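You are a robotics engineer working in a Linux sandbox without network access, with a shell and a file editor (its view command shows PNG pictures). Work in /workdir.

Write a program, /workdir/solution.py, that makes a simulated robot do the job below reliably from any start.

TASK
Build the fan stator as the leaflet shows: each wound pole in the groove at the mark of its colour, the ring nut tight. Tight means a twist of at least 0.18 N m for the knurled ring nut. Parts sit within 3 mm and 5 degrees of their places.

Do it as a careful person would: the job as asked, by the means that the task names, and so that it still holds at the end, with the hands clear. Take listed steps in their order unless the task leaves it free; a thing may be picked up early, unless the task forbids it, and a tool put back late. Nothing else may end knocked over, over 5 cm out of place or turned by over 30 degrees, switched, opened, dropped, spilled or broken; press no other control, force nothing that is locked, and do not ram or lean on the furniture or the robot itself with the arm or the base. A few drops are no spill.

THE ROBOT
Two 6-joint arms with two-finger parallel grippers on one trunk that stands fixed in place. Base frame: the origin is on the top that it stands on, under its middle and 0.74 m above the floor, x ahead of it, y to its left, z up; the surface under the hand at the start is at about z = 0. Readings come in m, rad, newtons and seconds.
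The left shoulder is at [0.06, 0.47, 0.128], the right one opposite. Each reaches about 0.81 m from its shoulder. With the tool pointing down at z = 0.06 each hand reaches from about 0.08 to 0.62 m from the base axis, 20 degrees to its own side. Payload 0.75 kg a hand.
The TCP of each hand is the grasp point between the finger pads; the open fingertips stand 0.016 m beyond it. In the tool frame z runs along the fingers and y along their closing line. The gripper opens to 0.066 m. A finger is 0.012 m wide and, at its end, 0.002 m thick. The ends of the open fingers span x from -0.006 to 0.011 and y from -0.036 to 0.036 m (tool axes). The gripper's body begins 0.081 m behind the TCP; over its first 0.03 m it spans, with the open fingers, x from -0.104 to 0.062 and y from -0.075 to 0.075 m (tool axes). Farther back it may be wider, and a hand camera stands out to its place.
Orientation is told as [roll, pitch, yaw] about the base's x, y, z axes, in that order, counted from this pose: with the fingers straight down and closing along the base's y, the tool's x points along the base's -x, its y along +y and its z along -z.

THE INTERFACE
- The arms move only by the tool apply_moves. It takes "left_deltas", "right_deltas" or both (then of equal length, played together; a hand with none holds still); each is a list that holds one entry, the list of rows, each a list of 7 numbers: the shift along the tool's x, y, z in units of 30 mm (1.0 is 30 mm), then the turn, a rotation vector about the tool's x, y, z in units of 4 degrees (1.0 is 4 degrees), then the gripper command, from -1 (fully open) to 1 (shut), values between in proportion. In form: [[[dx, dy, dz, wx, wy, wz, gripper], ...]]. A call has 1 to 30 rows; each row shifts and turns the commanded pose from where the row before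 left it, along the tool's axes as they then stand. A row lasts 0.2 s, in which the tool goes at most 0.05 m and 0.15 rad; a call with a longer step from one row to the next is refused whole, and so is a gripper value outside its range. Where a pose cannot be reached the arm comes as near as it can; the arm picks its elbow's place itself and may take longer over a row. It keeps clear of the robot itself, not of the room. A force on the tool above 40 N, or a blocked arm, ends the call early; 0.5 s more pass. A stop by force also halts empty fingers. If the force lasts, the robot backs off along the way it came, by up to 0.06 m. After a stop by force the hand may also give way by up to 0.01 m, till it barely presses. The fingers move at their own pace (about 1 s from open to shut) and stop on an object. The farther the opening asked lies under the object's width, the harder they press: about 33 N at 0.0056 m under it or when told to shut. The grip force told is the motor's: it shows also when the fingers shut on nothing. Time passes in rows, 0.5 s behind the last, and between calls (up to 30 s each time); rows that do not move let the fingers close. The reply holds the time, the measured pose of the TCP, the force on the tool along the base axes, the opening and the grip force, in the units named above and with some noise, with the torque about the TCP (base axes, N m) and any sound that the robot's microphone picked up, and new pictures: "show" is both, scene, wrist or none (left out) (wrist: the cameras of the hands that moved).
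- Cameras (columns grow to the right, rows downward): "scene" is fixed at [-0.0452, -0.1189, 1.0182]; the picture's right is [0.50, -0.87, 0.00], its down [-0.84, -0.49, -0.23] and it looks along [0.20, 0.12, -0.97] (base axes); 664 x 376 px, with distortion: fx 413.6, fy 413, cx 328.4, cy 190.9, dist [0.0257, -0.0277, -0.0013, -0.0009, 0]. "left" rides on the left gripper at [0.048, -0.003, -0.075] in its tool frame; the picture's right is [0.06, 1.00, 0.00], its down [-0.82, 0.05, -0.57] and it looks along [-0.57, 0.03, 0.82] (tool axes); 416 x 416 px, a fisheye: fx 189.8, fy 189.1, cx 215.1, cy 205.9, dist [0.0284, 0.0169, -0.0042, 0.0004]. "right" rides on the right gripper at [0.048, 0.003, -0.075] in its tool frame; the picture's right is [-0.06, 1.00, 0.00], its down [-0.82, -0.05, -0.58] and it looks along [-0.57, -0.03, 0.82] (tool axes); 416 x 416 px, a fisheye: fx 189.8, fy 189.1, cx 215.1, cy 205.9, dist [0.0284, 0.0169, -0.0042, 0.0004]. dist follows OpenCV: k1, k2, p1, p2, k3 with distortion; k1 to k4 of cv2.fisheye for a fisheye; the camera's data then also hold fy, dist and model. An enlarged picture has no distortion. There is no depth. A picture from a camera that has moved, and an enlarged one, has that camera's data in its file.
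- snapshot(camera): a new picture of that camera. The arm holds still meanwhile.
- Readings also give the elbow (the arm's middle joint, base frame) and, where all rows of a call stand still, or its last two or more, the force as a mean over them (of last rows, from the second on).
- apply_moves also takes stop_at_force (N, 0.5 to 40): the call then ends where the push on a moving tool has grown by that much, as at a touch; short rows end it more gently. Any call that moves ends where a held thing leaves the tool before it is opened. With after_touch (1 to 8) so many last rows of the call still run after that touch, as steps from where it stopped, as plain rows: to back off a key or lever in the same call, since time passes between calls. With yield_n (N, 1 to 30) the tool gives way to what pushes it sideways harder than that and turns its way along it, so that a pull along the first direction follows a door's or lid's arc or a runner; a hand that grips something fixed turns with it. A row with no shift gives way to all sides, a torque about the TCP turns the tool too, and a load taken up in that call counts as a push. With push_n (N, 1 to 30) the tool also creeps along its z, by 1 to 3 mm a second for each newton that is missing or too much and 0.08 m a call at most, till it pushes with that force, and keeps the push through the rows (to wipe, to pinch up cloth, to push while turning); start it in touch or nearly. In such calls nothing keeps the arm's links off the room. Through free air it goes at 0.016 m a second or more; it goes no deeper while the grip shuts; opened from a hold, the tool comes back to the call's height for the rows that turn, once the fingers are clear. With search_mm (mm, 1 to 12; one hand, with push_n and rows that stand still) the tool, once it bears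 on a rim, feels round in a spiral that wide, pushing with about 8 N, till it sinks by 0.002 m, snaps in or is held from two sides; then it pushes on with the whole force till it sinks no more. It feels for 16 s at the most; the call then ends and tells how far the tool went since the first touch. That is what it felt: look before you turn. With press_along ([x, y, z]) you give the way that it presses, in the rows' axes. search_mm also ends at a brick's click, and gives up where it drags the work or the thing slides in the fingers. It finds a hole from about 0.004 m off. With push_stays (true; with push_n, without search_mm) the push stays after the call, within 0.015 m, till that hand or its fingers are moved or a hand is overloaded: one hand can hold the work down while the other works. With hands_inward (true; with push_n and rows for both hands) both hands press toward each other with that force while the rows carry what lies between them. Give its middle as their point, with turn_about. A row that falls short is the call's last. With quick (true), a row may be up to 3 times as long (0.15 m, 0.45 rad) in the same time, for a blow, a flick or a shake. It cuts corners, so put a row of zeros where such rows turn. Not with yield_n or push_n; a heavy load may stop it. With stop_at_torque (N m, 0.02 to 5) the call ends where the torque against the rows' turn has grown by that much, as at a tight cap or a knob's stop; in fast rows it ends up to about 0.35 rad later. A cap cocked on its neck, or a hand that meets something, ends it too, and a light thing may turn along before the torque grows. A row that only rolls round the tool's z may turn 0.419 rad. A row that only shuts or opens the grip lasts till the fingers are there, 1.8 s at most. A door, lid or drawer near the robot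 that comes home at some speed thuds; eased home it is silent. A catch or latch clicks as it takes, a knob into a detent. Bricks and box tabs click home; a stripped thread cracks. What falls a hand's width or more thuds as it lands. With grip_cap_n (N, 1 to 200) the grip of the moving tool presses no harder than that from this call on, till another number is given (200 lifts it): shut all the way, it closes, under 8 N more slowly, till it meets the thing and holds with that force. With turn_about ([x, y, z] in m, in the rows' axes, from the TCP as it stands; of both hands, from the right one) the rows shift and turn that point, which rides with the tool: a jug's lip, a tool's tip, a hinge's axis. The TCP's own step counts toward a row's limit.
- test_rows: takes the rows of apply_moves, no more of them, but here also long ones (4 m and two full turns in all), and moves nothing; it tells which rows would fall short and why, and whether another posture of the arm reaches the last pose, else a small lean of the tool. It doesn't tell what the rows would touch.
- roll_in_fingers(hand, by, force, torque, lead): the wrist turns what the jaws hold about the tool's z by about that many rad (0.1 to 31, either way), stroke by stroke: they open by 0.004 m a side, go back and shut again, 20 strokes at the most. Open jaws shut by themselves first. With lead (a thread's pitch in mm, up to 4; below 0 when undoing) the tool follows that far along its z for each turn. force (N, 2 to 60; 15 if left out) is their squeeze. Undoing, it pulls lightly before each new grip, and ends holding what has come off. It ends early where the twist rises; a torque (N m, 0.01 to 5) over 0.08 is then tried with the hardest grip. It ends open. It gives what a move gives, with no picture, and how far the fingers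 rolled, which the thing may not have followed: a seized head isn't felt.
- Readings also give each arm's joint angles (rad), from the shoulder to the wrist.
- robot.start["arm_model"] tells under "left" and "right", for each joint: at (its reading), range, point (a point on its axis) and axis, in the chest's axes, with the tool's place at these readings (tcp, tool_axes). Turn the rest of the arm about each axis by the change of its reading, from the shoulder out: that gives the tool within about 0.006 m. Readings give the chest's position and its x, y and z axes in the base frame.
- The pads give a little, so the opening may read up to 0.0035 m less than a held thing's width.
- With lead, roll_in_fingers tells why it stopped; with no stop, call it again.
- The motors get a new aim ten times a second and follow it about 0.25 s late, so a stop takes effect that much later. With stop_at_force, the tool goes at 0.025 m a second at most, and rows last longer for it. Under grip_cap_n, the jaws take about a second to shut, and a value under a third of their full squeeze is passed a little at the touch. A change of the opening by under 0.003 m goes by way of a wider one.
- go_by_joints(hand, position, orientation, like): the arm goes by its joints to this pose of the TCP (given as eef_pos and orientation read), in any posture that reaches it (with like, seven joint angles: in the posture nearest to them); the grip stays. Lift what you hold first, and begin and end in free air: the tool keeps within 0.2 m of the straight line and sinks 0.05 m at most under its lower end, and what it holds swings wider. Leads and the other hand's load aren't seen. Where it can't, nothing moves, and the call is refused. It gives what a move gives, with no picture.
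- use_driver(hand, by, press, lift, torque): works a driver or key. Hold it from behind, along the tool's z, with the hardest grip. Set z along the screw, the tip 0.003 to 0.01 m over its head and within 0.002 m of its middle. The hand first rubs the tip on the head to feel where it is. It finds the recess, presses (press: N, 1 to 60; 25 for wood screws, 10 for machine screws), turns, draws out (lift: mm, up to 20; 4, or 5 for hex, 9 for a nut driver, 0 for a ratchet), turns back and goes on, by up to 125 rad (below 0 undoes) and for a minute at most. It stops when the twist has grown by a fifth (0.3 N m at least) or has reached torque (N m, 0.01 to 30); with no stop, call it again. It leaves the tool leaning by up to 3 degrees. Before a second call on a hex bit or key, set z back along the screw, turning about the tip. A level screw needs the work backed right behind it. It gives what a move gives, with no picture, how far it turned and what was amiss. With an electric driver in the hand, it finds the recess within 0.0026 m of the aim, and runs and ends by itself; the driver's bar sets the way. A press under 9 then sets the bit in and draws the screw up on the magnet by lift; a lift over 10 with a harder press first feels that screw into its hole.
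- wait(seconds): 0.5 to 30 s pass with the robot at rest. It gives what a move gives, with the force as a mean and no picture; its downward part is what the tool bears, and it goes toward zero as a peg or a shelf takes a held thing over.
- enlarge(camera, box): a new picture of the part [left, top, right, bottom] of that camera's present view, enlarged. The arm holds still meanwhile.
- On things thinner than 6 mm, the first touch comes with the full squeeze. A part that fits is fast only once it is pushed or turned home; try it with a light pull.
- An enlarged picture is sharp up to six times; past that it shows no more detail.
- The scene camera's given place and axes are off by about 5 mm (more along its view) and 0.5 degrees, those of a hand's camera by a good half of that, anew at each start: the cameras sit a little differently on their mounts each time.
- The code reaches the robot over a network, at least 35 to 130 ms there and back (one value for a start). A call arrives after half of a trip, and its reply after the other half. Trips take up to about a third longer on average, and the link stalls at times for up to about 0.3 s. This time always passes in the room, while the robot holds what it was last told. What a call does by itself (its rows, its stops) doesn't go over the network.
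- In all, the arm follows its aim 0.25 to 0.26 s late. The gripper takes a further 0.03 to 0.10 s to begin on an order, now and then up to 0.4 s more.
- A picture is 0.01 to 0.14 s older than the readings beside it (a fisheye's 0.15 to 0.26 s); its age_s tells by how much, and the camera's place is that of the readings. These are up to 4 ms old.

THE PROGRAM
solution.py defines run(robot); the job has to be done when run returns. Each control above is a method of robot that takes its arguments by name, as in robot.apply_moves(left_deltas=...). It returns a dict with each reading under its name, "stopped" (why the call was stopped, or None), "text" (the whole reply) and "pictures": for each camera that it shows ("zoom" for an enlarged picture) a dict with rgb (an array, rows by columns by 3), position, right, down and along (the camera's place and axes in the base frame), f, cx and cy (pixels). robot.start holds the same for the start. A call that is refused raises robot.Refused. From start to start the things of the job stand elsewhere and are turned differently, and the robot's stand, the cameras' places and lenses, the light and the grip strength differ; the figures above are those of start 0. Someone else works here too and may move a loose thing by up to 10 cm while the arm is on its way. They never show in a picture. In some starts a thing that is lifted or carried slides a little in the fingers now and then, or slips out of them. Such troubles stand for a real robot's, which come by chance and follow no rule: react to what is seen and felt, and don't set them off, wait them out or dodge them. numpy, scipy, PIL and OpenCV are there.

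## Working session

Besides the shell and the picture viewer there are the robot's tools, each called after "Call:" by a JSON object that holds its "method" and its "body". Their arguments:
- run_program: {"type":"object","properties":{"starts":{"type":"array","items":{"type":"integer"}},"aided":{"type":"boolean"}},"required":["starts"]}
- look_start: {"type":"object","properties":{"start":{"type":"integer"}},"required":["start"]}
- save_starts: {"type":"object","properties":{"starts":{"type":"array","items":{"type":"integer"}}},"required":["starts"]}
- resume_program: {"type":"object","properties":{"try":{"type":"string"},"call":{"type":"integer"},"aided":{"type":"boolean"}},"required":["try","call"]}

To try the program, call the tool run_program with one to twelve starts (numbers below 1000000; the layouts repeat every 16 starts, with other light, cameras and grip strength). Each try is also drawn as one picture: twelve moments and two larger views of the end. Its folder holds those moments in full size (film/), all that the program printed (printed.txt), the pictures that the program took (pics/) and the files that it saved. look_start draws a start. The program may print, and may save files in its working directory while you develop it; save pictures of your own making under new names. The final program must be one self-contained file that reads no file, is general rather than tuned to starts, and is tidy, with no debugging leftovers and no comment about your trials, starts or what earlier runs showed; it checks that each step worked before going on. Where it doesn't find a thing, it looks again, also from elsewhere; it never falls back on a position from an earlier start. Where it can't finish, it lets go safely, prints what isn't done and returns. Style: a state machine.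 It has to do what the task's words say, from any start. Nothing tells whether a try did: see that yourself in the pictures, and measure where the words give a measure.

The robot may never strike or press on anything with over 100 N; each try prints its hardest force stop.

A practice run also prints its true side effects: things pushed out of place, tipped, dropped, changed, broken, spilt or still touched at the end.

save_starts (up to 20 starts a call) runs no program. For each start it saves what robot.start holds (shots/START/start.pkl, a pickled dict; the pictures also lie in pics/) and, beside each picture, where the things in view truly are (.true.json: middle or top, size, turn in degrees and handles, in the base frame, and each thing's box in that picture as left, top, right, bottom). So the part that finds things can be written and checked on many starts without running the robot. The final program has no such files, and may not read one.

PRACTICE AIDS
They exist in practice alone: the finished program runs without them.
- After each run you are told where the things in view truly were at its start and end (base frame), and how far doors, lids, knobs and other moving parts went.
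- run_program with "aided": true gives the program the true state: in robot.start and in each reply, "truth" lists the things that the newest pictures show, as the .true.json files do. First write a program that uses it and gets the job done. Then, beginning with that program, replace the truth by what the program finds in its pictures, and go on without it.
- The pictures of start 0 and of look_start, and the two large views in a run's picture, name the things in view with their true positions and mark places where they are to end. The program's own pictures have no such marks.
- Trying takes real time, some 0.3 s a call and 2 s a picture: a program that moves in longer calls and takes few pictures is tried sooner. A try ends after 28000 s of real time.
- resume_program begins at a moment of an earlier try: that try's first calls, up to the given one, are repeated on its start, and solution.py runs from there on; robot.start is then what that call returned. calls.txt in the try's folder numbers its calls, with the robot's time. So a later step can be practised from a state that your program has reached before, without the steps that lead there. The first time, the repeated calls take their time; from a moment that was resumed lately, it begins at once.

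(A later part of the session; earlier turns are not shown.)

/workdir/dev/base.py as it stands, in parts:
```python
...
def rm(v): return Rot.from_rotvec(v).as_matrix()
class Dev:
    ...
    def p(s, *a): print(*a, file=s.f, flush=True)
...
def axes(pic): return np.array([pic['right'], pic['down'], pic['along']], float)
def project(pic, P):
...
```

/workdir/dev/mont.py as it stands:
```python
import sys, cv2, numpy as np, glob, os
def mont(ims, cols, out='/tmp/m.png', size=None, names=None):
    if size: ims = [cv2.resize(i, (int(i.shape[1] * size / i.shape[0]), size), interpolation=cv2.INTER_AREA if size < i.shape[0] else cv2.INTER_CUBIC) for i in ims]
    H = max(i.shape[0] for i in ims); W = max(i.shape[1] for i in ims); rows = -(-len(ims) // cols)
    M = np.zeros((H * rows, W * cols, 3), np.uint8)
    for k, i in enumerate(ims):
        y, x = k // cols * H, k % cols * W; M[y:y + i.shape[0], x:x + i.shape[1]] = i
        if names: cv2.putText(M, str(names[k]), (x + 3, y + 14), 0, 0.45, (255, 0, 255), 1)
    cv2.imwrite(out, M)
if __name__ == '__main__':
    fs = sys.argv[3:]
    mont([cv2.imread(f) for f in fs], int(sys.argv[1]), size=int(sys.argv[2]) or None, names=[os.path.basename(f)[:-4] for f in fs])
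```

Call:
{"method": "run_program", "body": {"starts": [3]}}

```text
start 3: the program ran to its end; ended at 91 s after 70 calls; force stops 0; side effects: none; picture: runs/005_start3/film.png
truly, at the start (base frame, m): red wound pole middle [0.286, 0.217, 0.031], turned 76.0 degrees; yellow wound pole middle [0.157, 0.277, 0.012], turned -74.0 degrees; blue wound pole middle [0.058, -0.14, 0.023], turned -64.0 degrees; red wound pole middle [0.135, 0.093, 0.023], turned 158.0 degrees; yellow wound pole middle [0.037, -0.315, 0.023], turned 52.0 degrees; blue wound pole middle [0.274, 0.32, 0.031], turned 131.0 degrees; red wound pole middle [0.233, -0.216, 0.031], turned -118.0 degrees; yellow wound pole middle [0.3, 0.124, 0.031], turned 45.0 degrees; blue wound pole middle [0.146, 0.173, 0.023], turned -58.0 degrees; connection ring middle [0.32, -0.223, 0.013], turned 140.0 degrees; knurled ring nut middle [0.208, -0.393, 0.007], turned -149.0 degrees; varnish tin middle [0.64, 0.52, 0.06], turned -78.0 degrees; pole board middle [0.281, 0.224, 0.004], turned -97.0 degrees; ring board middle [0.27, -0.225, 0.004], turned -90.0 degrees
truly, at the end (base frame, m): red wound pole middle [0.286, 0.217, 0.031], turned 76.0 degrees; yellow wound pole middle [0.157, 0.277, 0.012], turned -74.0 degrees; blue wound pole middle [0.058, -0.14, 0.023], turned -64.0 degrees; red wound pole middle [0.135, 0.093, 0.023], turned 158.0 degrees; yellow wound pole middle [0.037, -0.315, 0.023], turned 52.0 degrees; blue wound pole middle [0.274, 0.32, 0.031], turned 131.0 degrees; red wound pole middle [0.233, -0.216, 0.031], turned -118.0 degrees; yellow wound pole middle [0.3, 0.124, 0.031], turned 45.0 degrees; blue wound pole middle [0.146, 0.173, 0.023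], turned -58.0 degrees; connection ring middle [0.32, -0.223, 0.013], turned 140.0 degrees; knurled ring nut middle [0.208, -0.393, 0.007], turned -149.0 degrees; ring board middle [0.27, -0.225, 0.004], turned -90.0 degrees; pole board middle [0.281, 0.224, 0.004], turned -97.0 degrees; stator hub stand middle [0.27, -0.01, 0.034], turned -90.0 degrees; stator leaflet middle [0.504, -0.038, 0.133], turned -92.0 degrees; flux tin middle [0.59, -0.59, 0.018], turned -78.0 degrees
```

```bash
cd /workdir/runs/$(ls /workdir/runs | tail -1); grep -c . log.txt; grep -i "range\|stop\|force" log.txt; ls *.png; python3 /workdir/dev/mont.py 3 0 pole*.png
```

```text
48
l t32.7 pos [173.  275.4  96.5] err [ 6.  -1.6 -3.5] rot [1.72 0.12 0.69] F [-1.3, 2.3, -1.3] op 0.066 0.0 stopped in row 8 (left hand): the arm was blocked (upper arm on something outside); the commanded pose is now the measured one
film.png
hubobl_-60.png
hubobl_0.png
hubobl_60.png
hubtop_-60.png
hubtop_0.png
hubtop_60.png
lie_-120.png
lie_-60.png
lie_0.png
nut_30.png
nuttop_30.png
pole_-28.png
pole_-73.png
pole_107.png
pole_152.png
pole_17.png
pole_197.png
pole_62.png
poletop_152.png
poletop_62.png
ring_62.png
ringtop_62.png
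```

View /tmp/m.png

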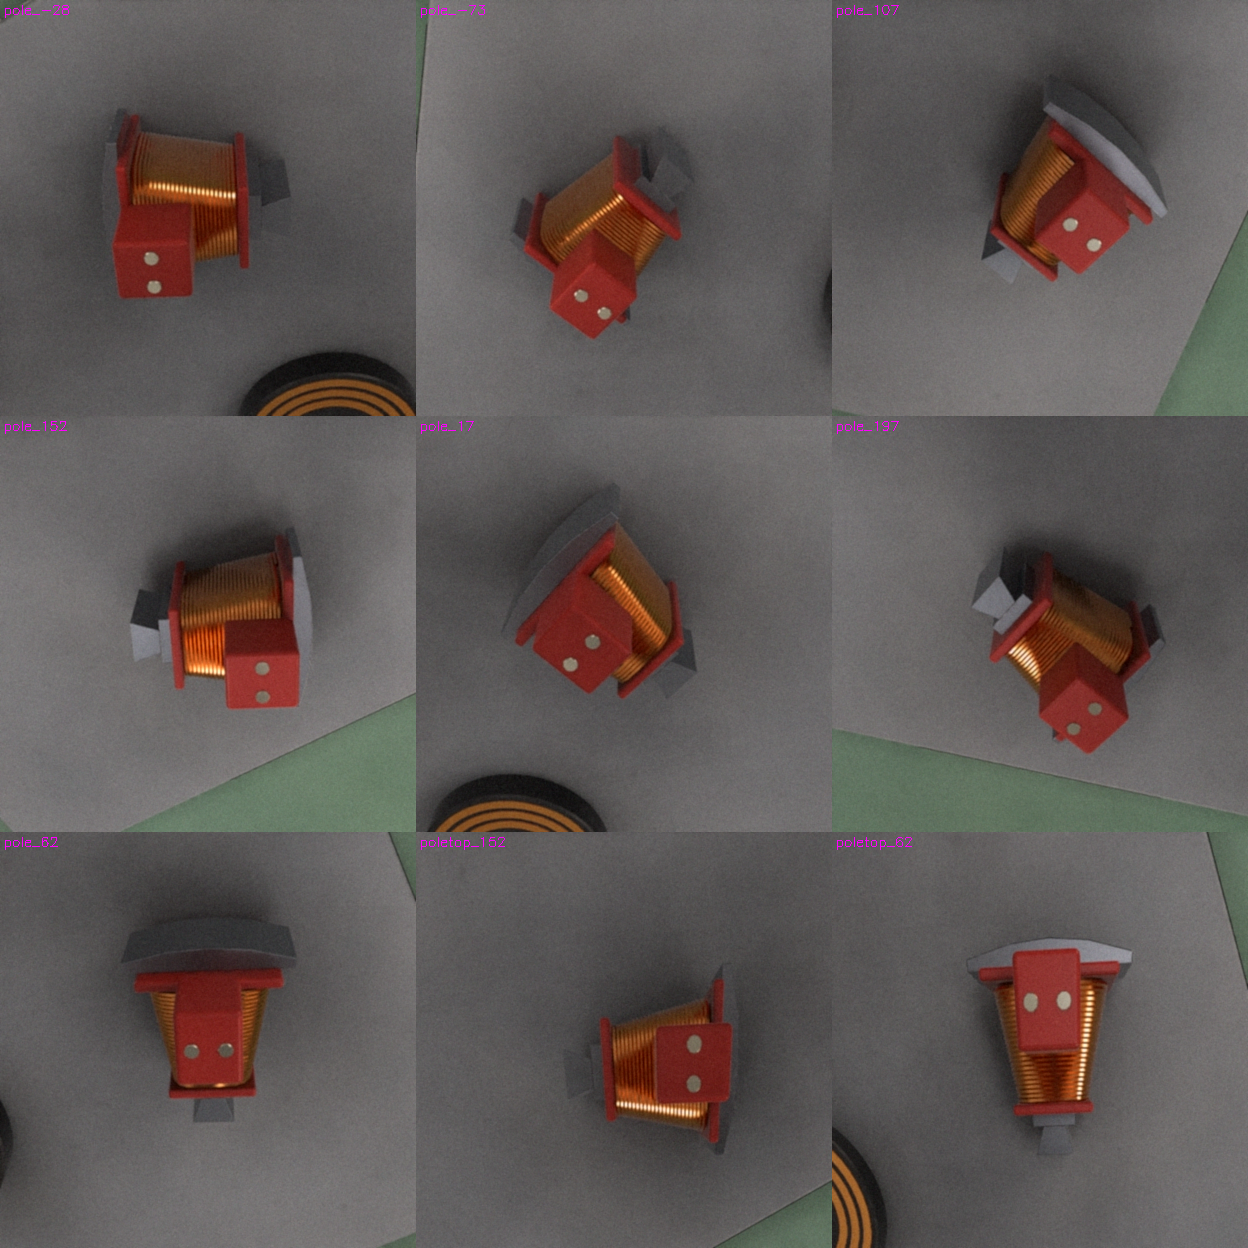

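```bash
cd /workdir/runs/005_start3; python3 /workdir/dev/mont.py 3 0 hubobl*.png hubtop_0.png lie_0.png lie_-120.png ring_62.png ringtop_62.png nut_30.png; sed -n 13,22p log.txt; ls film; python3 -c "
import pickle
s,l=pickle.load(open('log.pkl','rb'))
for n,a,r,t,c in l:
    if r.get('stopped'): print(r['text'])
"
```

```text
l t26.5 pos [249.9 -42.3 100.4] err [-0.1  2.3 -4.6] rot [ 1.   -0.45 -0.07] F [-2.8, 6.5, -0.5] op 0.066 0.0 
l t30.2 pos [271.7 148.3 150.8] err [ 1.7 -1.7 -9.2] rot [1.89 0.23 0.23] F [2.2, -3.5, 0.7] op 0.066 0.1 
l t32.7 pos [173.  275.4  96.5] err [ 6.  -1.6 -3.5] rot [1.72 0.12 0.69] F [-1.3, 2.3, -1.3] op 0.066 0.0 stopped in row 8 (left hand): the arm was blocked (upper arm on something outside); the commanded pose is now the measured one
l t33.5 pos [173.2 275.5  96.5] err [ 6.2 -1.5 -3.5] rot [1.83 0.13 0.69] F [0.7, -0.6, 0.8] op 0.066 0.0 
l t36.6 pos [167.1 269.3  95.3] err [ 5.1  1.  -4.7] rot [1.82 0.08 1.09] F [-0.6, 1.6, -0.2] op 0.066 0.0 
l t37.4 pos [167.2 269.1  95.5] err [ 5.2  0.8 -4.5] rot [1.85 0.02 0.97] F [-0.4, 1.7, -0.2] op 0.066 0.1 
l t40.5 pos [160.2 266.3  95.4] err [ 8.2 -2.  -4.6] rot [1.98 0.   1.18] F [1.5, -0.8, -0.3] op 0.066 0.0 
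l t41.3 pos [159.3 265.9  95.3] err [ 7.3 -2.4 -4.7] rot [1.98 0.   1.01] F [1.5, -1.4, 1.0] op 0.066 0.1 
l t45.8 pos [272.8 297.  194.5] err [ 2.8 -3.  -5.5] rot [ 1.72  0.4  -0.01] F [-2.7, 1.6, -2.6] op 0.066 0.0 
r t48.0 pos [ 234.1 -249.5  164.7] err [1.1 0.5 4.7] rot [ 0.11 -0.23 -0.11] F [-0.3, 0.2, 1.6] op 0.066 0.0 
00_0s.png
01_7s.png
02_22s.png
03_30s.png
04_37s.png
05_46s.png
06_59s.png
07_66s.png
08_72s.png
09_81s.png
10_91s.png
11_91s.png
t: 32.7
left_eef_pos: [0.173, 0.2754, 0.0965]
left_orientation: [0.03, 0.002, 0.012]
left_wrist_force: [-1.3, 2.3, -1.3]
left_wrist_torque: [-0.06, -0.03, 0.01]
left_opening: 0.066
left_grip_force: 0.0
left_joint angles: [1.056, -0.318, 0.0, 2.356, -0.014, 1.129, 1.075]
left_elbow: [0.0419, 0.5018, 0.4321]
right_eef_pos: [0.2563, -0.399, 0.3281]
right_orientation: [-0.002, 0.004, -0.002]
right_wrist_force: [-0.3, 0.0, -1.1]
right_wrist_torque: [0.01, 0.04, 0.01]
right_opening: 0.066
right_grip_force: 0.2
right_joint angles: [0.347, -0.435, 0.0, 1.656, 0.0, 1.925, 0.349]
right_elbow: [-0.0079, -0.495, 0.425]
left joints allow a turn about the tool's z of: [4.014, -1.92]
the left upper arm leant on something, up to 68 N
chest position: [0.0, 0.0001, 0.1279]
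chest axes: [[1.0, 0.0, 0.0], [0.0, 1.0, -0.0004], [0.0, 0.0004, 1.0]]
hardest press of base, trunk or arm so far: 67 N
stops so far: 1
stopped in row 8 (left hand): the arm was blocked (upper arm on something outside); the commanded pose is now the measured one
```

View /tmp/m.png

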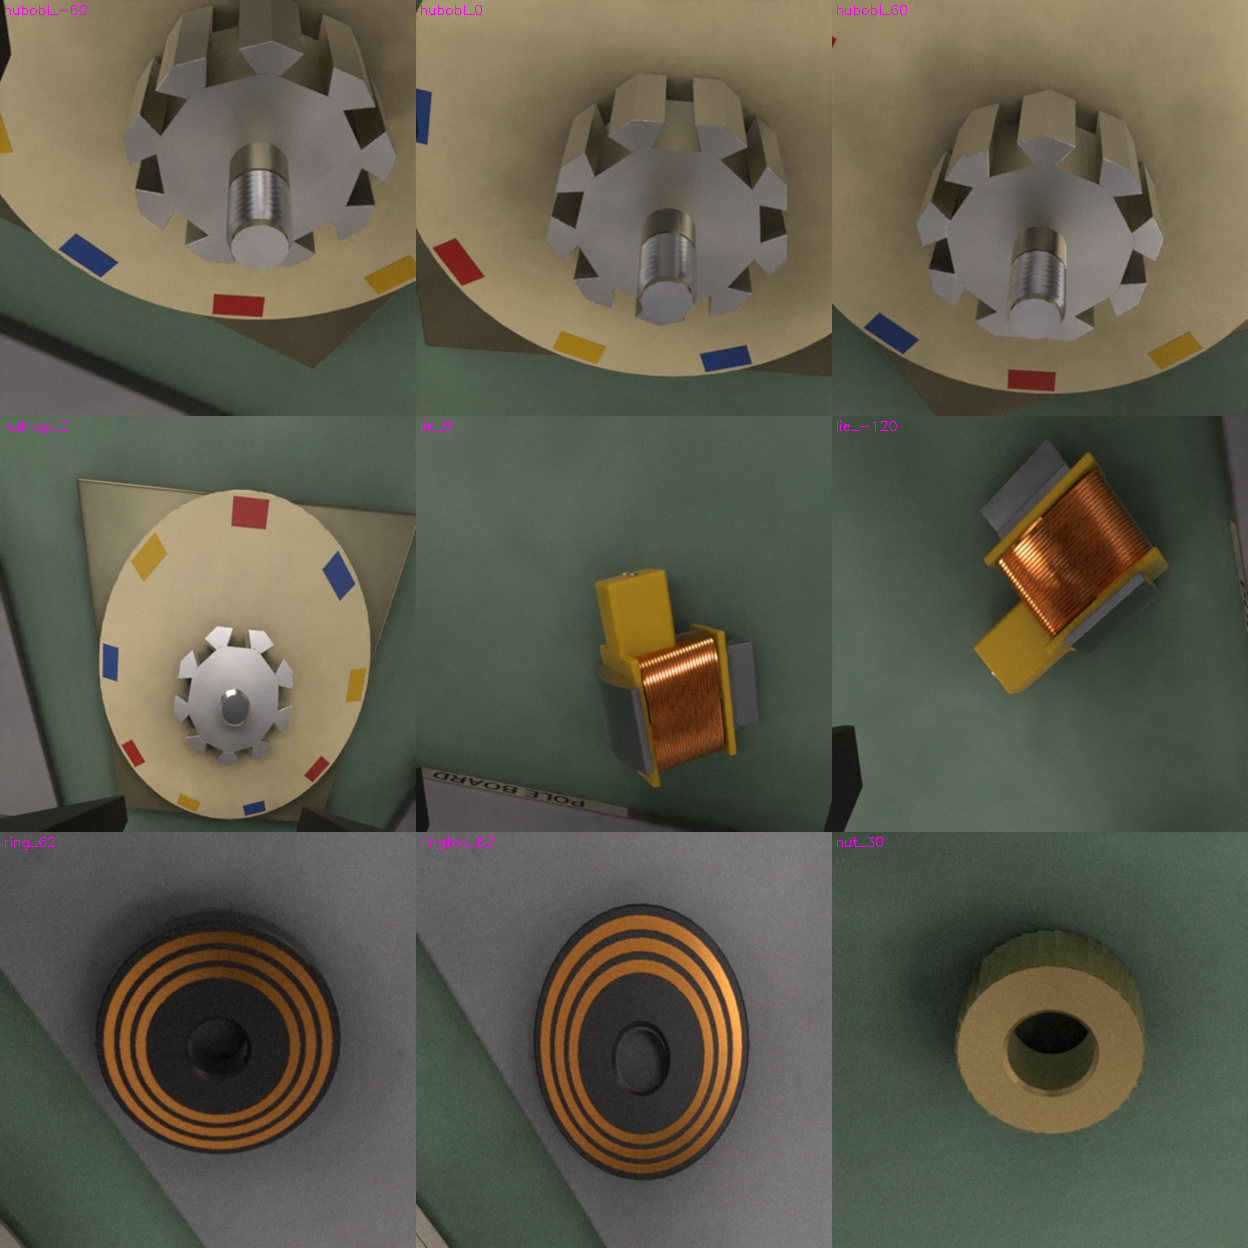

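View /workdir/runs/005_start3/film.png

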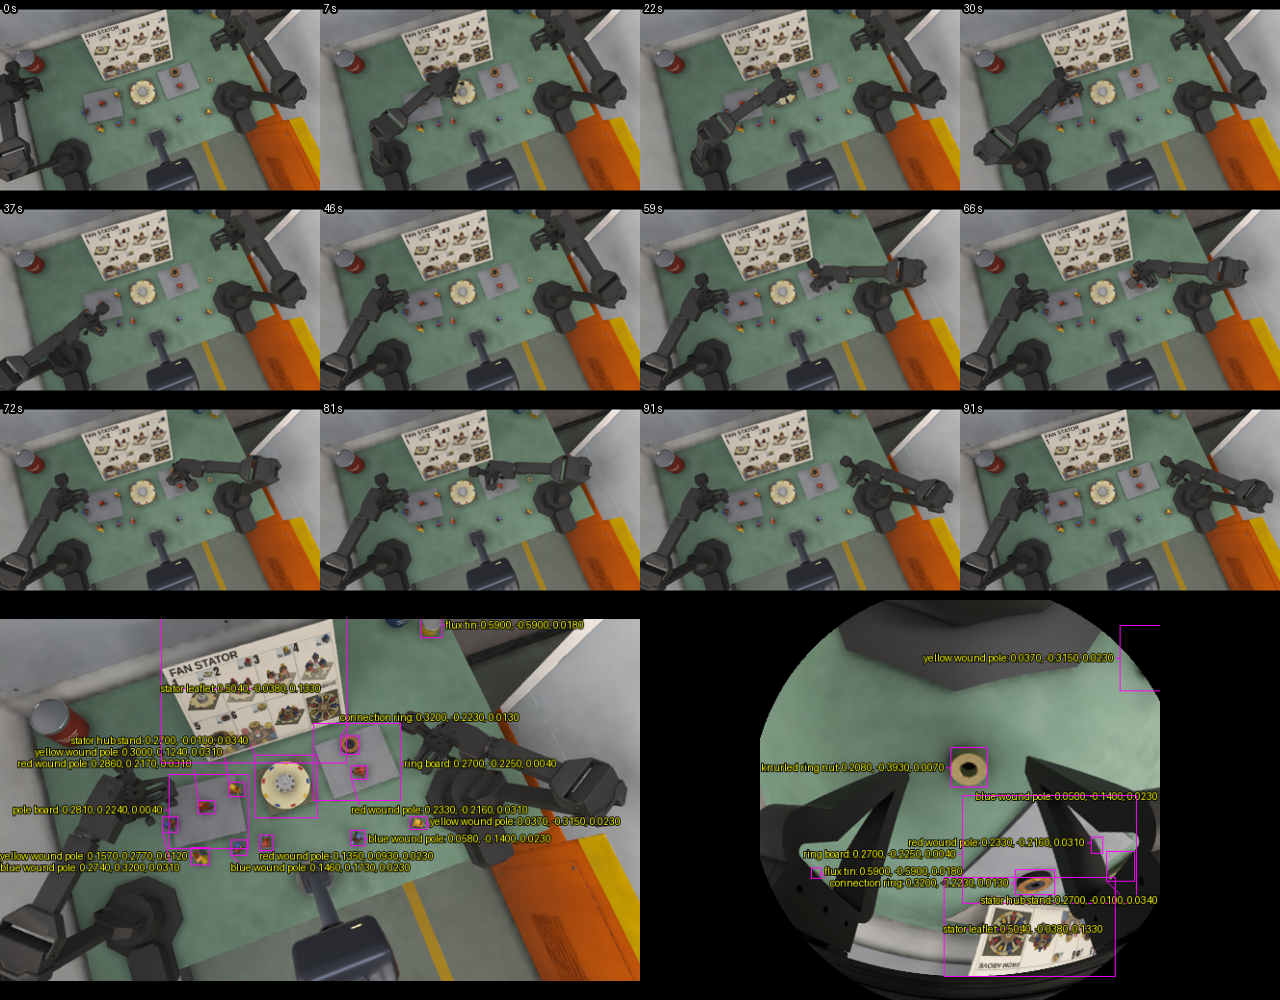

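```bash
cd /workdir && cat > dev/walls.py <<'EOF'
import sys; sys.path.insert(0,'/workdir/dev')
from base import *
from mont import mont
ims=[]
for i,hub in [(3,(.27,-.01)),(7,(.27,-.01)),(1,(.22,.04)),(11,(.22,.04))]:
    s=pickle.load(open(f'shots/{i}/start.pkl','rb')); p=s['pictures']['scene']
    xs=np.arange(0.85,-0.45,-0.0035); ys=np.arange(0.85,-1.1,-0.0035)
    X,Y=np.meshgrid(xs,ys,indexing='ij'); P=np.c_[X.ravel(),Y.ravel(),0*X.ravel()]
    u=project(p,P).reshape(*X.shape,2).astype(np.float32)
    im=cv2.remap(p['rgb'][:,:,::-1].copy(),u[...,0],u[...,1],cv2.INTER_LINEAR)
    for y in np.arange(-1,0.81,0.2):
        c=int((0.85-y)/0.0035); cv2.line(im,(c,0),(c,999),(255,255,255),1); cv2.putText(im,'%.1f'%y,(c,12),0,0.4,(0,0,255))
    for x in np.arange(-.4,0.81,0.2):
        c=int((0.85-x)/0.0035); cv2.line(im,(0,c),(999,c),(255,255,255),1); cv2.putText(im,'%.1f'%x,(0,c),0,0.4,(0,0,255))
    ims.append(im)
mont(ims,2)
EOF
python3 dev/walls.py
```

```text
(no output)
```

View /tmp/m.png

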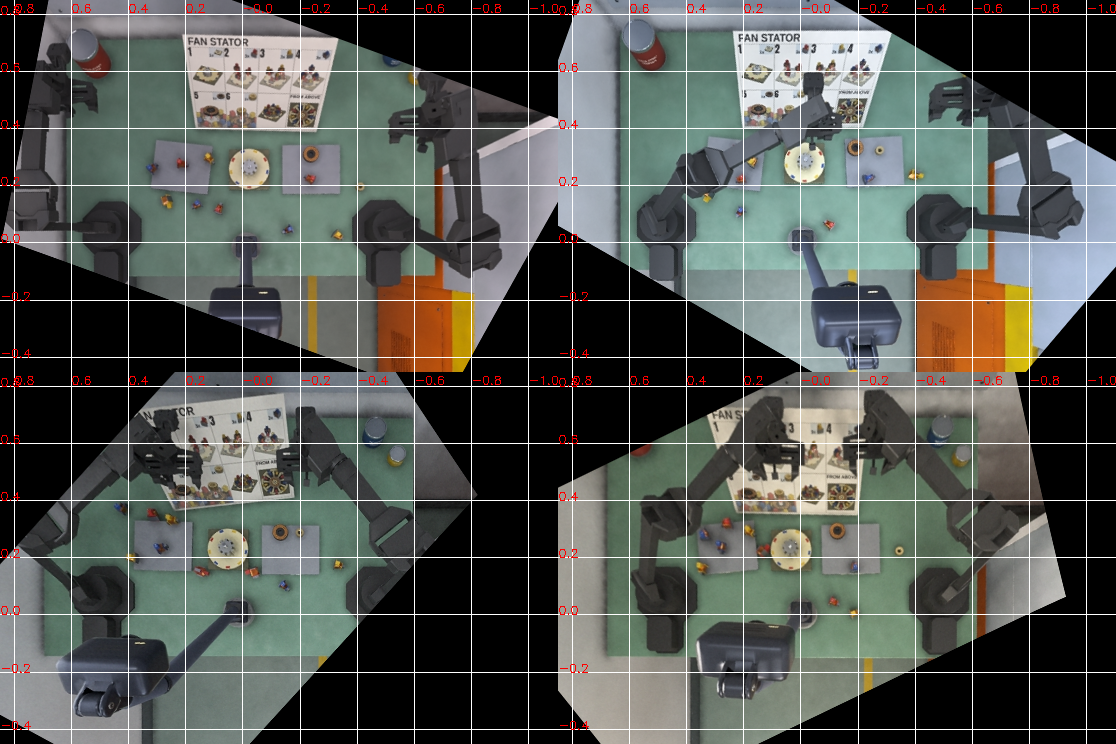

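```bash
cd /workdir && cat > dev/m1.py <<'EOF'
import sys; sys.path.insert(0,'/workdir/dev')
from base import *
from mont import mont
from scipy.optimize import least_squares
np.set_printoptions(suppress=True,linewidth=200,precision=2)
def zooms(run):
    s,l=pickle.load(open(f'runs/{run}/log.pkl','rb')); out=[]; last=None
    for n,a,r,t,c in l:
        if n=='apply_moves': last=r
        if n=='enlarge': out.append((r['pictures']['zoom'],last,a))
    return s,out
s,Z=zooms('005_start3'); s2,Z2=zooms('004_start3')
def quads(pic):
    im=pic['rgb']; hsv=cv2.cvtColor(im,cv2.COLOR_RGB2HSV); out=[]
    H=hsv[...,0].astype(int);S=hsv[...,1]
    for c,m in (('r',((H<8)|(H>170))&(S>130)),('y',(H>15)&(H<30)&(S>150)),('b',(H>100)&(H<130)&(S>90))):
        for k in cv2.findContours(m.astype(np.uint8),cv2.RETR_EXTERNAL,cv2.CHAIN_APPROX_NONE)[0]:
            if cv2.contourArea(k)>100:
                M=cv2.moments(k); out.append((c,M['m10']/M['m00'],M['m01']/M['m00'],M['m00']))
    return out
if __name__=='__main__':
    for pic,r,a in Z[:3]+Z2[:2]:
        q=quads(pic)
        P=[]
        for c,u,v,A in q:
            d=np.array([(u-pic['cx'])/pic['f'],(v-pic['cy'])/pic['f'],1])@axes(pic); X=pic['position']+d*(0.014-pic['position'][2])/d[2]; P.append(X[:2])
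        P=np.array(P); m=P.mean(0); an=np.degrees(np.arctan2(*(P-m).T[::-1])); o=np.argsort(an)
        print(m*1000,[(q[i][0],round(an[i],1),round(np.linalg.norm(P[i]-m)*1000,1)) for i in o])
EOF
python3 dev/m1.py | sed 's/np.float64//g'; python3 -c "
import cv2
a=cv2.imread('runs/004_start3/b2.png'); b=cv2.imread('runs/005_start3/hubobl_0.png')[50:350,110:410]
import numpy as np
cv2.imwrite('/tmp/m.png',np.hstack([cv2.resize(a[40:380,100:416],None,fx=2.2,fy=2.2,interpolation=cv2.INTER_CUBIC)[:740],cv2.resize(b,(740,740),interpolation=cv2.INTER_CUBIC)]))"
```

```text
[273.62   0.12] [('y', (-140.4), (62.0)), ('b', (-100.9), (61.9)), ('r', (-61.3), (61.9)), ('y', (-21.4), (62.1)), ('b', (18.7), (62.7)), ('r', (59.0), (63.0)), ('y', (99.2), (63.0)), ('b', (139.5), (62.7)), ('r', (179.8), (62.2))]
[273.27   0.8 ] [('y', (-140.4), (62.5)), ('b', (-100.8), (62.4)), ('r', (-61.2), (62.4)), ('y', (-21.2), (62.7)), ('b', (18.9), (63.1)), ('r', (59.1), (63.5)), ('y', (99.4), (63.3)), ('b', (139.7), (63.0)), ('r', (179.8), (62.6))]
[274.16   2.07] [('y', (-140.4), (63.0)), ('b', (-100.7), (63.0)), ('r', (-61.0), (63.0)), ('y', (-21.0), (63.2)), ('b', (19.1), (63.6)), ('r', (59.3), (63.8)), ('y', (99.5), (63.7)), ('b', (139.7), (63.4)), ('r', (179.8), (63.2))]
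[258.45  15.99] [('r', (-164.1), (49.3)), ('y', (-121.6), (63.1)), ('b', (-87.4), (75.4)), ('r', (-56.4), (82.3)), ('y', (66.5), (147.9)), ('y', (83.9), (48.9)), ('b', (140.5), (42.3))]
[276.83  13.55] [('r', (-169.5), (67.5)), ('y', (-134.8), (73.8)), ('b', (-101.9), (75.5)), ('r', (-68.7), (72.2)), ('y', (-32.9), (65.0)), ('b', (8.0), (56.5)), ('r', (55.4), (50.9)), ('y', (73.3), (118.1)), ('y', (105.7), (51.9)), ('b', (151.4), (58.9))]
```

View /tmp/m.png

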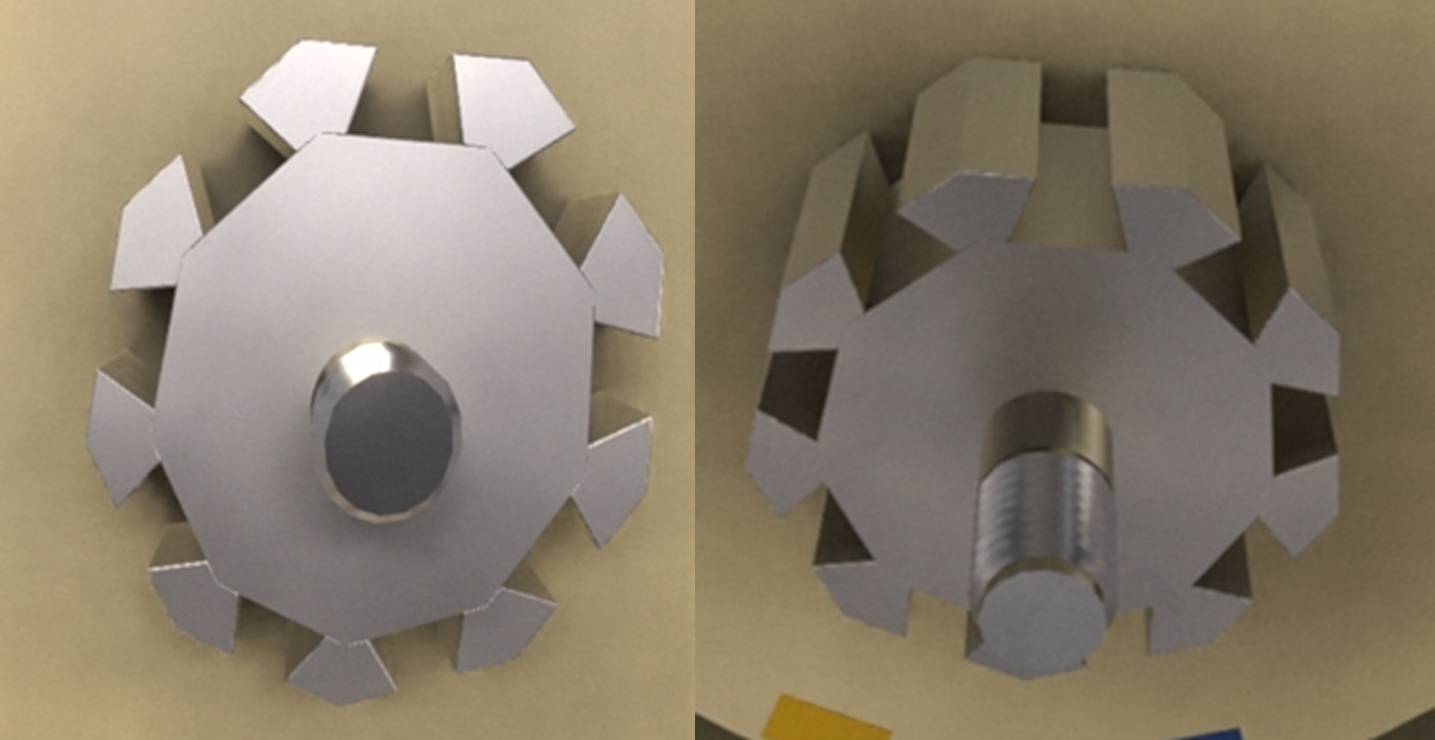

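```bash
cd /workdir && cat > dev/fit.py <<'EOF'
import sys; sys.path.insert(0,'/workdir/dev')
from base import *
from mont import mont
from scipy.optimize import least_squares
from scipy.spatial import ConvexHull
from scipy.ndimage import map_coordinates
np.set_printoptions(suppress=True,linewidth=200,precision=2)
def zooms(run):
    s,l=pickle.load(open(f'/workdir/runs/{run}/log.pkl','rb')); out=[]; last=None
    for n,a,r,t,c in l:
        if n=='apply_moves': last=r
        if n=='enlarge': out.append((r['pictures']['zoom'],last,a))
    return s,out
def prism(poly,z0,z1): return np.array([[x,y,z] for z in (z0,z1) for x,y in poly],float)
def pedges(V,top=True,bottom=True,sides=True):
    n=len(V)//2; E=[]
    for i in range(n):
        j=(i+1)%n
        if bottom: E.append((V[i],V[j]))
        if top: E.append((V[n+i],V[n+j]))
        if sides: E.append((V[i],V[n+i]))
    return E
def planes(V): return np.unique(np.round(ConvexHull(V).equations,7),axis=0)
def hidden(X,eye,PL,eps=0.05):
    D=eye-X; h=np.zeros(len(X),bool)
    for P in PL:
        a=X@P[:,:3].T+P[:,3]+eps; b=D@P[:,:3].T
        t=-a/np.where(np.abs(b)<1e-12,1e-12,b)
        lo=np.where(b<0,t,0).max(1).clip(0); hi=np.where(b>=0,t,1).min(1)
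        h|=lo<hi
    return h
def proj(pic,R,t,X):
    Y=X@R.T+t; return Y[:,:2]/Y[:,2:]*pic['f']+[pic['cx'],pic['cy']]
def measure(im,u,n,rng):
    s=np.arange(-rng-1,rng+1.01,0.5); P=u[:,None]+n[:,None]*s[None,:,None]; tt=n[:,::-1]*[1,-1]
    v=0
    for o in (-1,0,1):
        Q=P+o*tt[:,None]; v=v+cv2.remap(im,Q[...,0].astype(np.float32),Q[...,1].astype(np.float32),cv2.INTER_LINEAR)/3
    g=np.linalg.norm(v[:,2:]-v[:,:-2],axis=2); s=s[1:-1]
    w=g*np.exp(-0.5*(s/rng/0.9)**2); k=w[:,1:-1].argmax(1)+1; i=np.arange(len(u))
    a,b,c=g[i,k-1],g[i,k],g[i,k+1]; ok=(b>=a)&(b>=c)
    return s[k]+0.25*(a-c)/np.minimum(a-2*b+c,-1e-6), b*ok
def bundle(model,par,free,views,ranges,step=1.0,thr=4,fixpose=False,scale=0.5):
    par=dict(par)
    for rng in ranges:
        E,S=model(par); E=np.array(E); PL=[planes(V) for V in S]
        L=np.linalg.norm(E[:,1]-E[:,0],axis=1); ei=np.concatenate([[i]*max(1,int(l/step)) for i,l in enumerate(L)])
        fr=np.concatenate([(np.arange(max(1,int(l/step)))+.5)/max(1,int(l/step)) for l in L])
        pts=lambda E:E[ei,0]+(E[ei,1]-E[ei,0])*fr[:,None]
        X=pts(E); T=(E[:,1]-E[:,0])[ei]/L[ei,None]; obs=[]
        for v in views:
            pic,R,t=v['pic'],v['R'],v['t']; u=proj(pic,R,t,X); d=proj(pic,R,t,X+0.1*T)-u; d/=np.linalg.norm(d,axis=1)[:,None]+1e-12
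            H,W=pic['rgb'].shape[:2]
            k=np.where(~hidden(X,-R.T@t,PL)&(u>rng+2).all(1)&(u[:,0]<W-rng-3)&(u[:,1]<H-rng-3))[0]; n=d[k][:,::-1]*[1,-1]
            s,g=measure(cv2.GaussianBlur(pic['rgb'].astype(np.float32),(0,0),0.6),u[k],n,rng); ok=g>thr
            obs.append((k[ok],n[ok],u[k][ok]+n[ok]*s[ok,None],np.minimum(g[ok]/15,1)**.5)); v['vis']=u[k]
        def res(x):
            p=dict(par); p.update(zip(free,x)); X=pts(np.array(model(p)[0])); out=[]
            for j,(v,(k,n,m,w)) in enumerate(zip(views,obs)):
                d=x[len(free)+6*j:][:6]; out.append(w*((proj(v['pic'],v['R']@rm(d[:3]/50),v['t']+d[3:],X[k])-m)*n).sum(1))
                if fixpose: out.append(d*1e3)
            out.append((x[:len(free)]-x0[:len(free)])*0.3)
            return np.concatenate(out)
        x0=np.r_[[par[f] for f in free],np.zeros(6*len(views))]
        r=least_squares(res,x0,loss='cauchy',f_scale=max(scale,rng/4),max_nfev=12)
        par.update(zip(free,r.x))
        for j,v in enumerate(views):
            d=r.x[len(free)+6*j:][:6]; v['R']=v['R']@rm(d[:3]/50); v['t']=v['t']+d[3:]
    print('med res',np.median(np.abs(r.fun)).round(3),len(r.fun))
    return par
def draw(v,k=2,box=None):
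    im=cv2.resize(v['pic']['rgb'][:,:,::-1],None,fx=k,fy=k,interpolation=cv2.INTER_CUBIC)
    for u in v['vis']:
        x,y=np.round((u+.5)*k-.5).astype(int); im[y:y+1,x-1:x+1]=(255,255,0)
    if box=='auto':
        a=(v['vis'].min(0)*k-25).clip(0).astype(int); b=(v['vis'].max(0)*k+25).astype(int); im=im[a[1]:b[1],a[0]:b[0]]
    return im
def view(pic,Rw,pw):
    A=axes(pic); U,_,V=np.linalg.svd(A); A=U@V
    return dict(pic=pic,R=A@Rw,t=A@(np.array(pw)-pic['position'])*1000)
def Rz(a): return rm([0,0,np.radians(a)])
EOF
cat > dev/fithub.py <<'EOF'
from fit import *
import json
from m1 import quads
def circ(r,n=36): return [(r*np.cos(a),r*np.sin(a)) for a in np.arange(n)*2*np.pi/n]
def hub(p,teeth=True):
    E=[];S=[]
    disc=prism(circ(p['Rd'],48),p['zp'],p['zd']); S.append(disc); E+=pedges(disc,bottom=False,sides=False)
    pl=prism([(70,70),(-70,70),(-70,-70),(70,-70)],0,p['zp'])@Rz(p['ap']).T; S.append(pl); E+=pedges(pl,sides=False)
    t20=np.tan(np.radians(20)); Q=Rz(40)[:2,:2]
    core=prism([Rz(40*k)[:2,:2]@[p['rb'],p['rb']*t20] for k in range(9)],p['zd'],p['zh']); S.append(core)
    for k in range(9):
        R=Rz(40*k).T
        m=prism([(p['m0'],-p['mw']),(p['m1'],-p['mw']),(p['m1'],p['mw']),(p['m0'],p['mw'])],0,p['zd']+0.1)@R; E+=pedges(m,bottom=False,sides=False)
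        T=prism([(p['rb'],p['wb']),(p['ro'],p['wo']),(p['ro'],p['ro']*t20),Q@[p['ro'],-p['wo']],Q@[p['rb'],-p['wb']]],p['zd'],p['zh'])@R; S.append(T)
        if teeth:
            E+=[(T[5+i],T[6+i]) for i in range(4)]+[(T[1],T[6]),(T[3],T[8]),(T[1],T[2]),(T[2],T[3])]
            E.append((np.array([p['rb'],-p['wb'],p['zh']])@R,np.array([p['rb'],p['wb'],p['zh']])@R))
    sh=prism(circ(p['rs'],24),p['zh'],p['zs']-1.2); S.append(sh)
    tp=prism(circ(p['rt'],24),p['zh'],p['zs']); S.append(tp)
    if teeth: E+=pedges(sh,top=False,sides=False)+pedges(tp,bottom=False,sides=False)
    return E,S
par=dict(Rd=68,zp=9,zd=14,ap=0,rb=20,wb=4.5,ro=26,wo=2.8,zh=40,m0=58,m1=66,mw=6,rs=6,rt=4.8,zs=68)
if __name__=='__main__':
    s,Z=zooms('005_start3'); s2,Z2=zooms('004_start3')
    views=[]
    for pic,r,a in Z[:6]+Z2[:3]:
        v=view(pic,Rz(180),[0.2735,0.001,0]); q=quads(pic)
        M=np.array([Rz(40*k)@[62,0,14] for k in range(9)]); u=proj(pic,v['R'],v['t'],M); U=np.array([x[1:3] for x in q])
        D=np.linalg.norm(u[:,None]-U[None],axis=2); k=np.where(D.min(1)<35)[0]; U=U[D.argmin(1)[k]]
        r=least_squares(lambda d:np.r_[(proj(pic,v['R']@rm(d[:3]/50),v['t']+d[3:],M[k])-U).ravel(),d*0.3],np.zeros(6),loss='soft_l1')
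        v['R']=v['R']@rm(r.x[:3]/50); v['t']=v['t']+r.x[3:]; views.append(v)
    W=[views[i] for i in (0,1,2,6,7)]
    par=bundle(lambda p:hub(p,False),par,['Rd','zp','ap','m0','m1','mw'],W,[8,5,3,2,2],step=2)
    print({k:round(float(x),2) for k,x in par.items()})
    par=bundle(hub,par,['Rd','zp','zd','ap','m0','m1','mw','rb','wb','ro','wo','zh','rs','rt'],views,[10,8,6,4,3,2,2],step=1.5)
    print({k:round(float(x),2) for k,x in par.items()})
    mont([draw(views[i],1.5) for i in (1,3,4,8)],2)
    pickle.dump((par,views),open('/tmp/hub.pkl','wb'))
EOF
cd dev && sed -i "s#open(f'runs/#open(f'/workdir/runs/#" m1.py && time python3 fithub.py
```

```text
med res 0.119 2397
{'Rd': 69.77, 'zp': 7.76, 'zd': 14.0, 'ap': -0.31, 'rb': 20.0, 'wb': 4.5, 'ro': 26.0, 'wo': 2.8, 'zh': 40.0, 'm0': 60.24, 'm1': 69.53, 'mw': 7.05, 'rs': 6.0, 'rt': 4.8, 'zs': 68.0}
med res 0.141 6327
{'Rd': 70.08, 'zp': 11.97, 'zd': 17.37, 'ap': -0.31, 'rb': 20.47, 'wb': 5.0, 'ro': 26.4, 'wo': 3.26, 'zh': 42.6, 'm0': 60.52, 'm1': 69.82, 'mw': 7.1, 'rs': 6.05, 'rt': 5.11, 'zs': 68.0}
real	0m21.344s
user	0m31.082s
sys	0m0.448s
```

View /tmp/m.png

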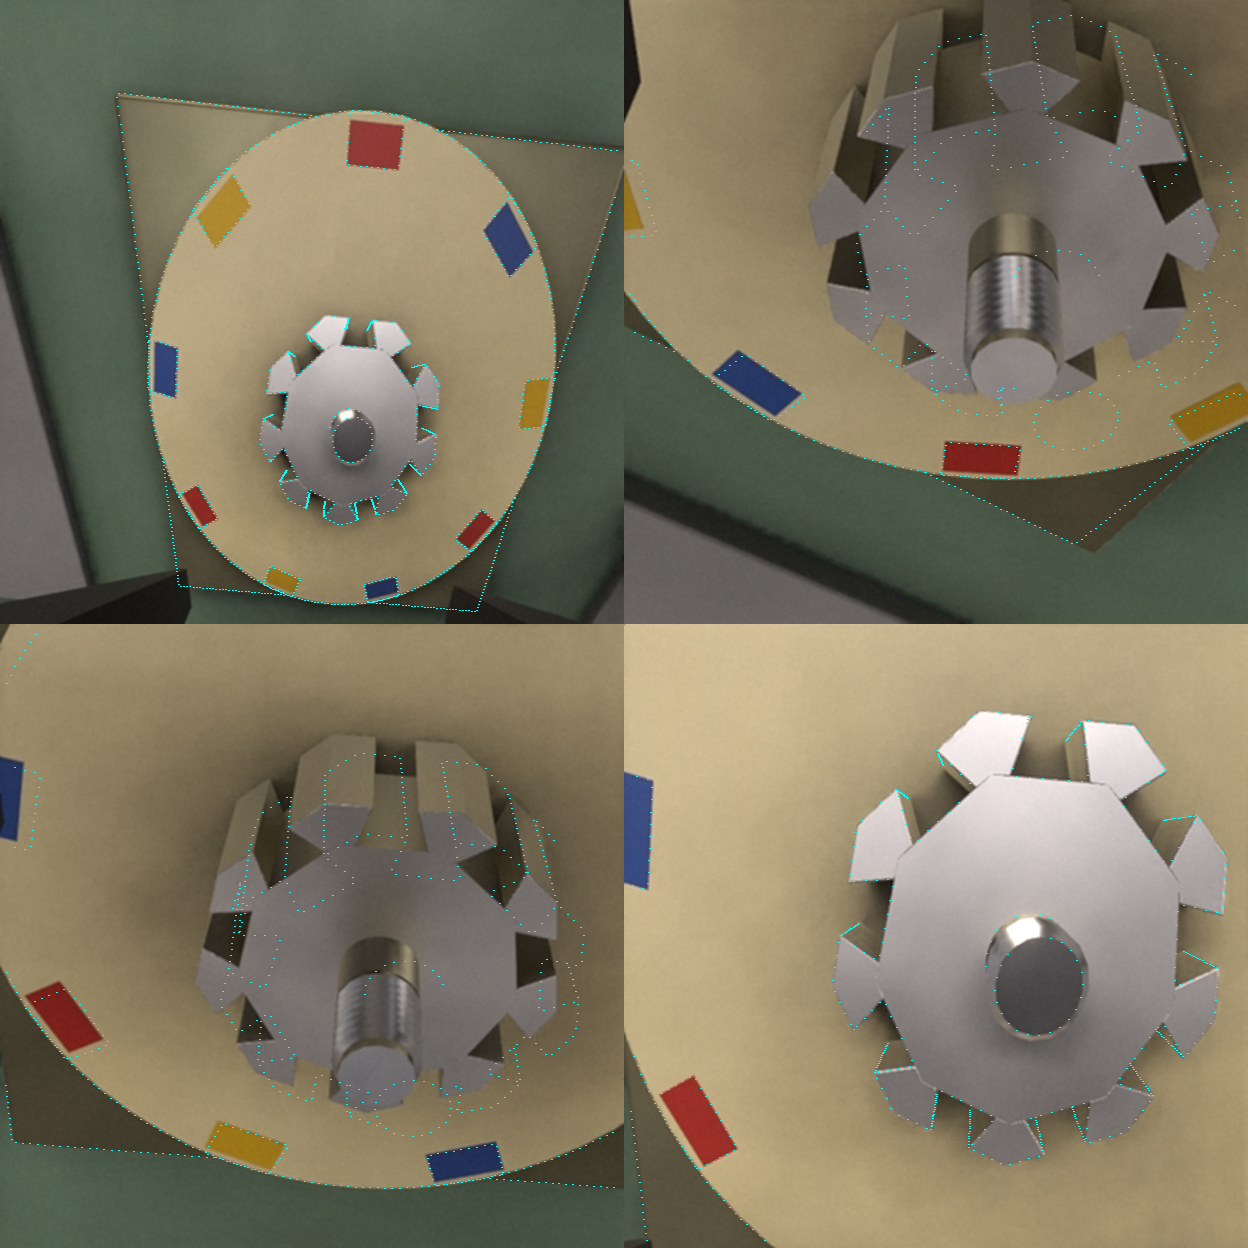

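```bash
cd /workdir/dev && cat > fithub2.py <<'EOF'
from fithub import *
par,views=pickle.load(open('/tmp/hub.pkl','rb'))
def world(v):
    A=axes(v['pic']); return A.T@v['R'], A.T@v['t']/1000+v['pic']['position']
for v in [views[i] for i in (0,1,2,6,7,8)]:
    R,p=world(v); print(p*1000,np.degrees(rv(R@Rz(180))))
for i,j in ((3,2),(4,1),(5,0)):
    v=view(views[i]['pic'],*world(views[j])); pic=v['pic']; q=quads(pic)
    M=np.array([Rz(40*k)@[65.1,0,par['zd']] for k in range(9)]); u=proj(pic,v['R'],v['t'],M); U=np.array([x[1:3] for x in q if 25<x[1]<390])
    D=np.linalg.norm(u[:,None]-U[None],axis=2); k=np.where(D.min(1)<45)[0]; U=U[D.argmin(1)[k]]
    r=least_squares(lambda d:np.r_[(proj(pic,v['R']@rm(d[:3]/50),v['t']+d[3:],M[k])-U).ravel(),d[:3]*3,d[3:]*.3],np.zeros(6),loss='soft_l1')
    v['R']=v['R']@rm(r.x[:3]/50); v['t']=v['t']+r.x[3:]; views[i]=v
bundle(hub,par,[],views[3:6],[12,10,8,6,4,3],step=1.5)
par=bundle(hub,par,['Rd','zp','zd','ap','m0','m1','mw','rb','wb','ro','wo','zh','rs','rt'],views,[8,6,4,3,2,2],step=1.5)
print({k:round(float(x),2) for k,x in par.items()})
for v in views:
    R,p=world(v); print(p*1000,np.degrees(rv(R@Rz(180))))
mont([draw(views[i],1.5) for i in (5,3,4,8)],2)
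pickle.dump((par,views),open('/tmp/hub2.pkl','wb'))
EOF
python3 fithub2.py
```

```text
[273.85   1.    -9.07] [ 2.49 -0.26 -0.86]
[273.75   1.35  -7.76] [ 2.36 -0.3  -0.68]
[274.42   2.22  -6.33] [ 2.26 -0.33 -0.62]
[274.7    2.83  -8.15] [ 2.38 -0.28 -0.54]
[273.6    1.57  -7.67] [ 2.33 -0.32 -0.69]
[273.61   1.71  -7.72] [ 2.41 -0.21 -0.67]
med res 0.226 1656
med res 0.141 7015
{'Rd': 69.91, 'zp': 11.46, 'zd': 17.25, 'ap': -0.27, 'rb': 20.4, 'wb': 5.03, 'ro': 26.32, 'wo': 3.15, 'zh': 42.6, 'm0': 60.39, 'm1': 69.65, 'mw': 7.09, 'rs': 6.02, 'rt': 5.09, 'zs': 68.0}
[273.83   0.95  -8.53] [ 2.51 -0.27 -0.87]
[273.71   1.31  -7.22] [ 2.38 -0.32 -0.69]
[274.4    2.2   -5.79] [ 2.28 -0.35 -0.62]
[274.6    1.12  -7.73] [ 2.42 -0.23 -0.83]
[276.61   1.08  -6.72] [ 2.33 -0.48 -0.82]
[276.85   1.4   -5.38] [ 2.4  -0.49 -0.67]
[274.64   2.79  -7.54] [ 2.38 -0.36 -0.59]
[273.56   1.53  -7.14] [ 2.37 -0.32 -0.71]
[273.63   1.65  -7.28] [ 2.41 -0.27 -0.71]
```

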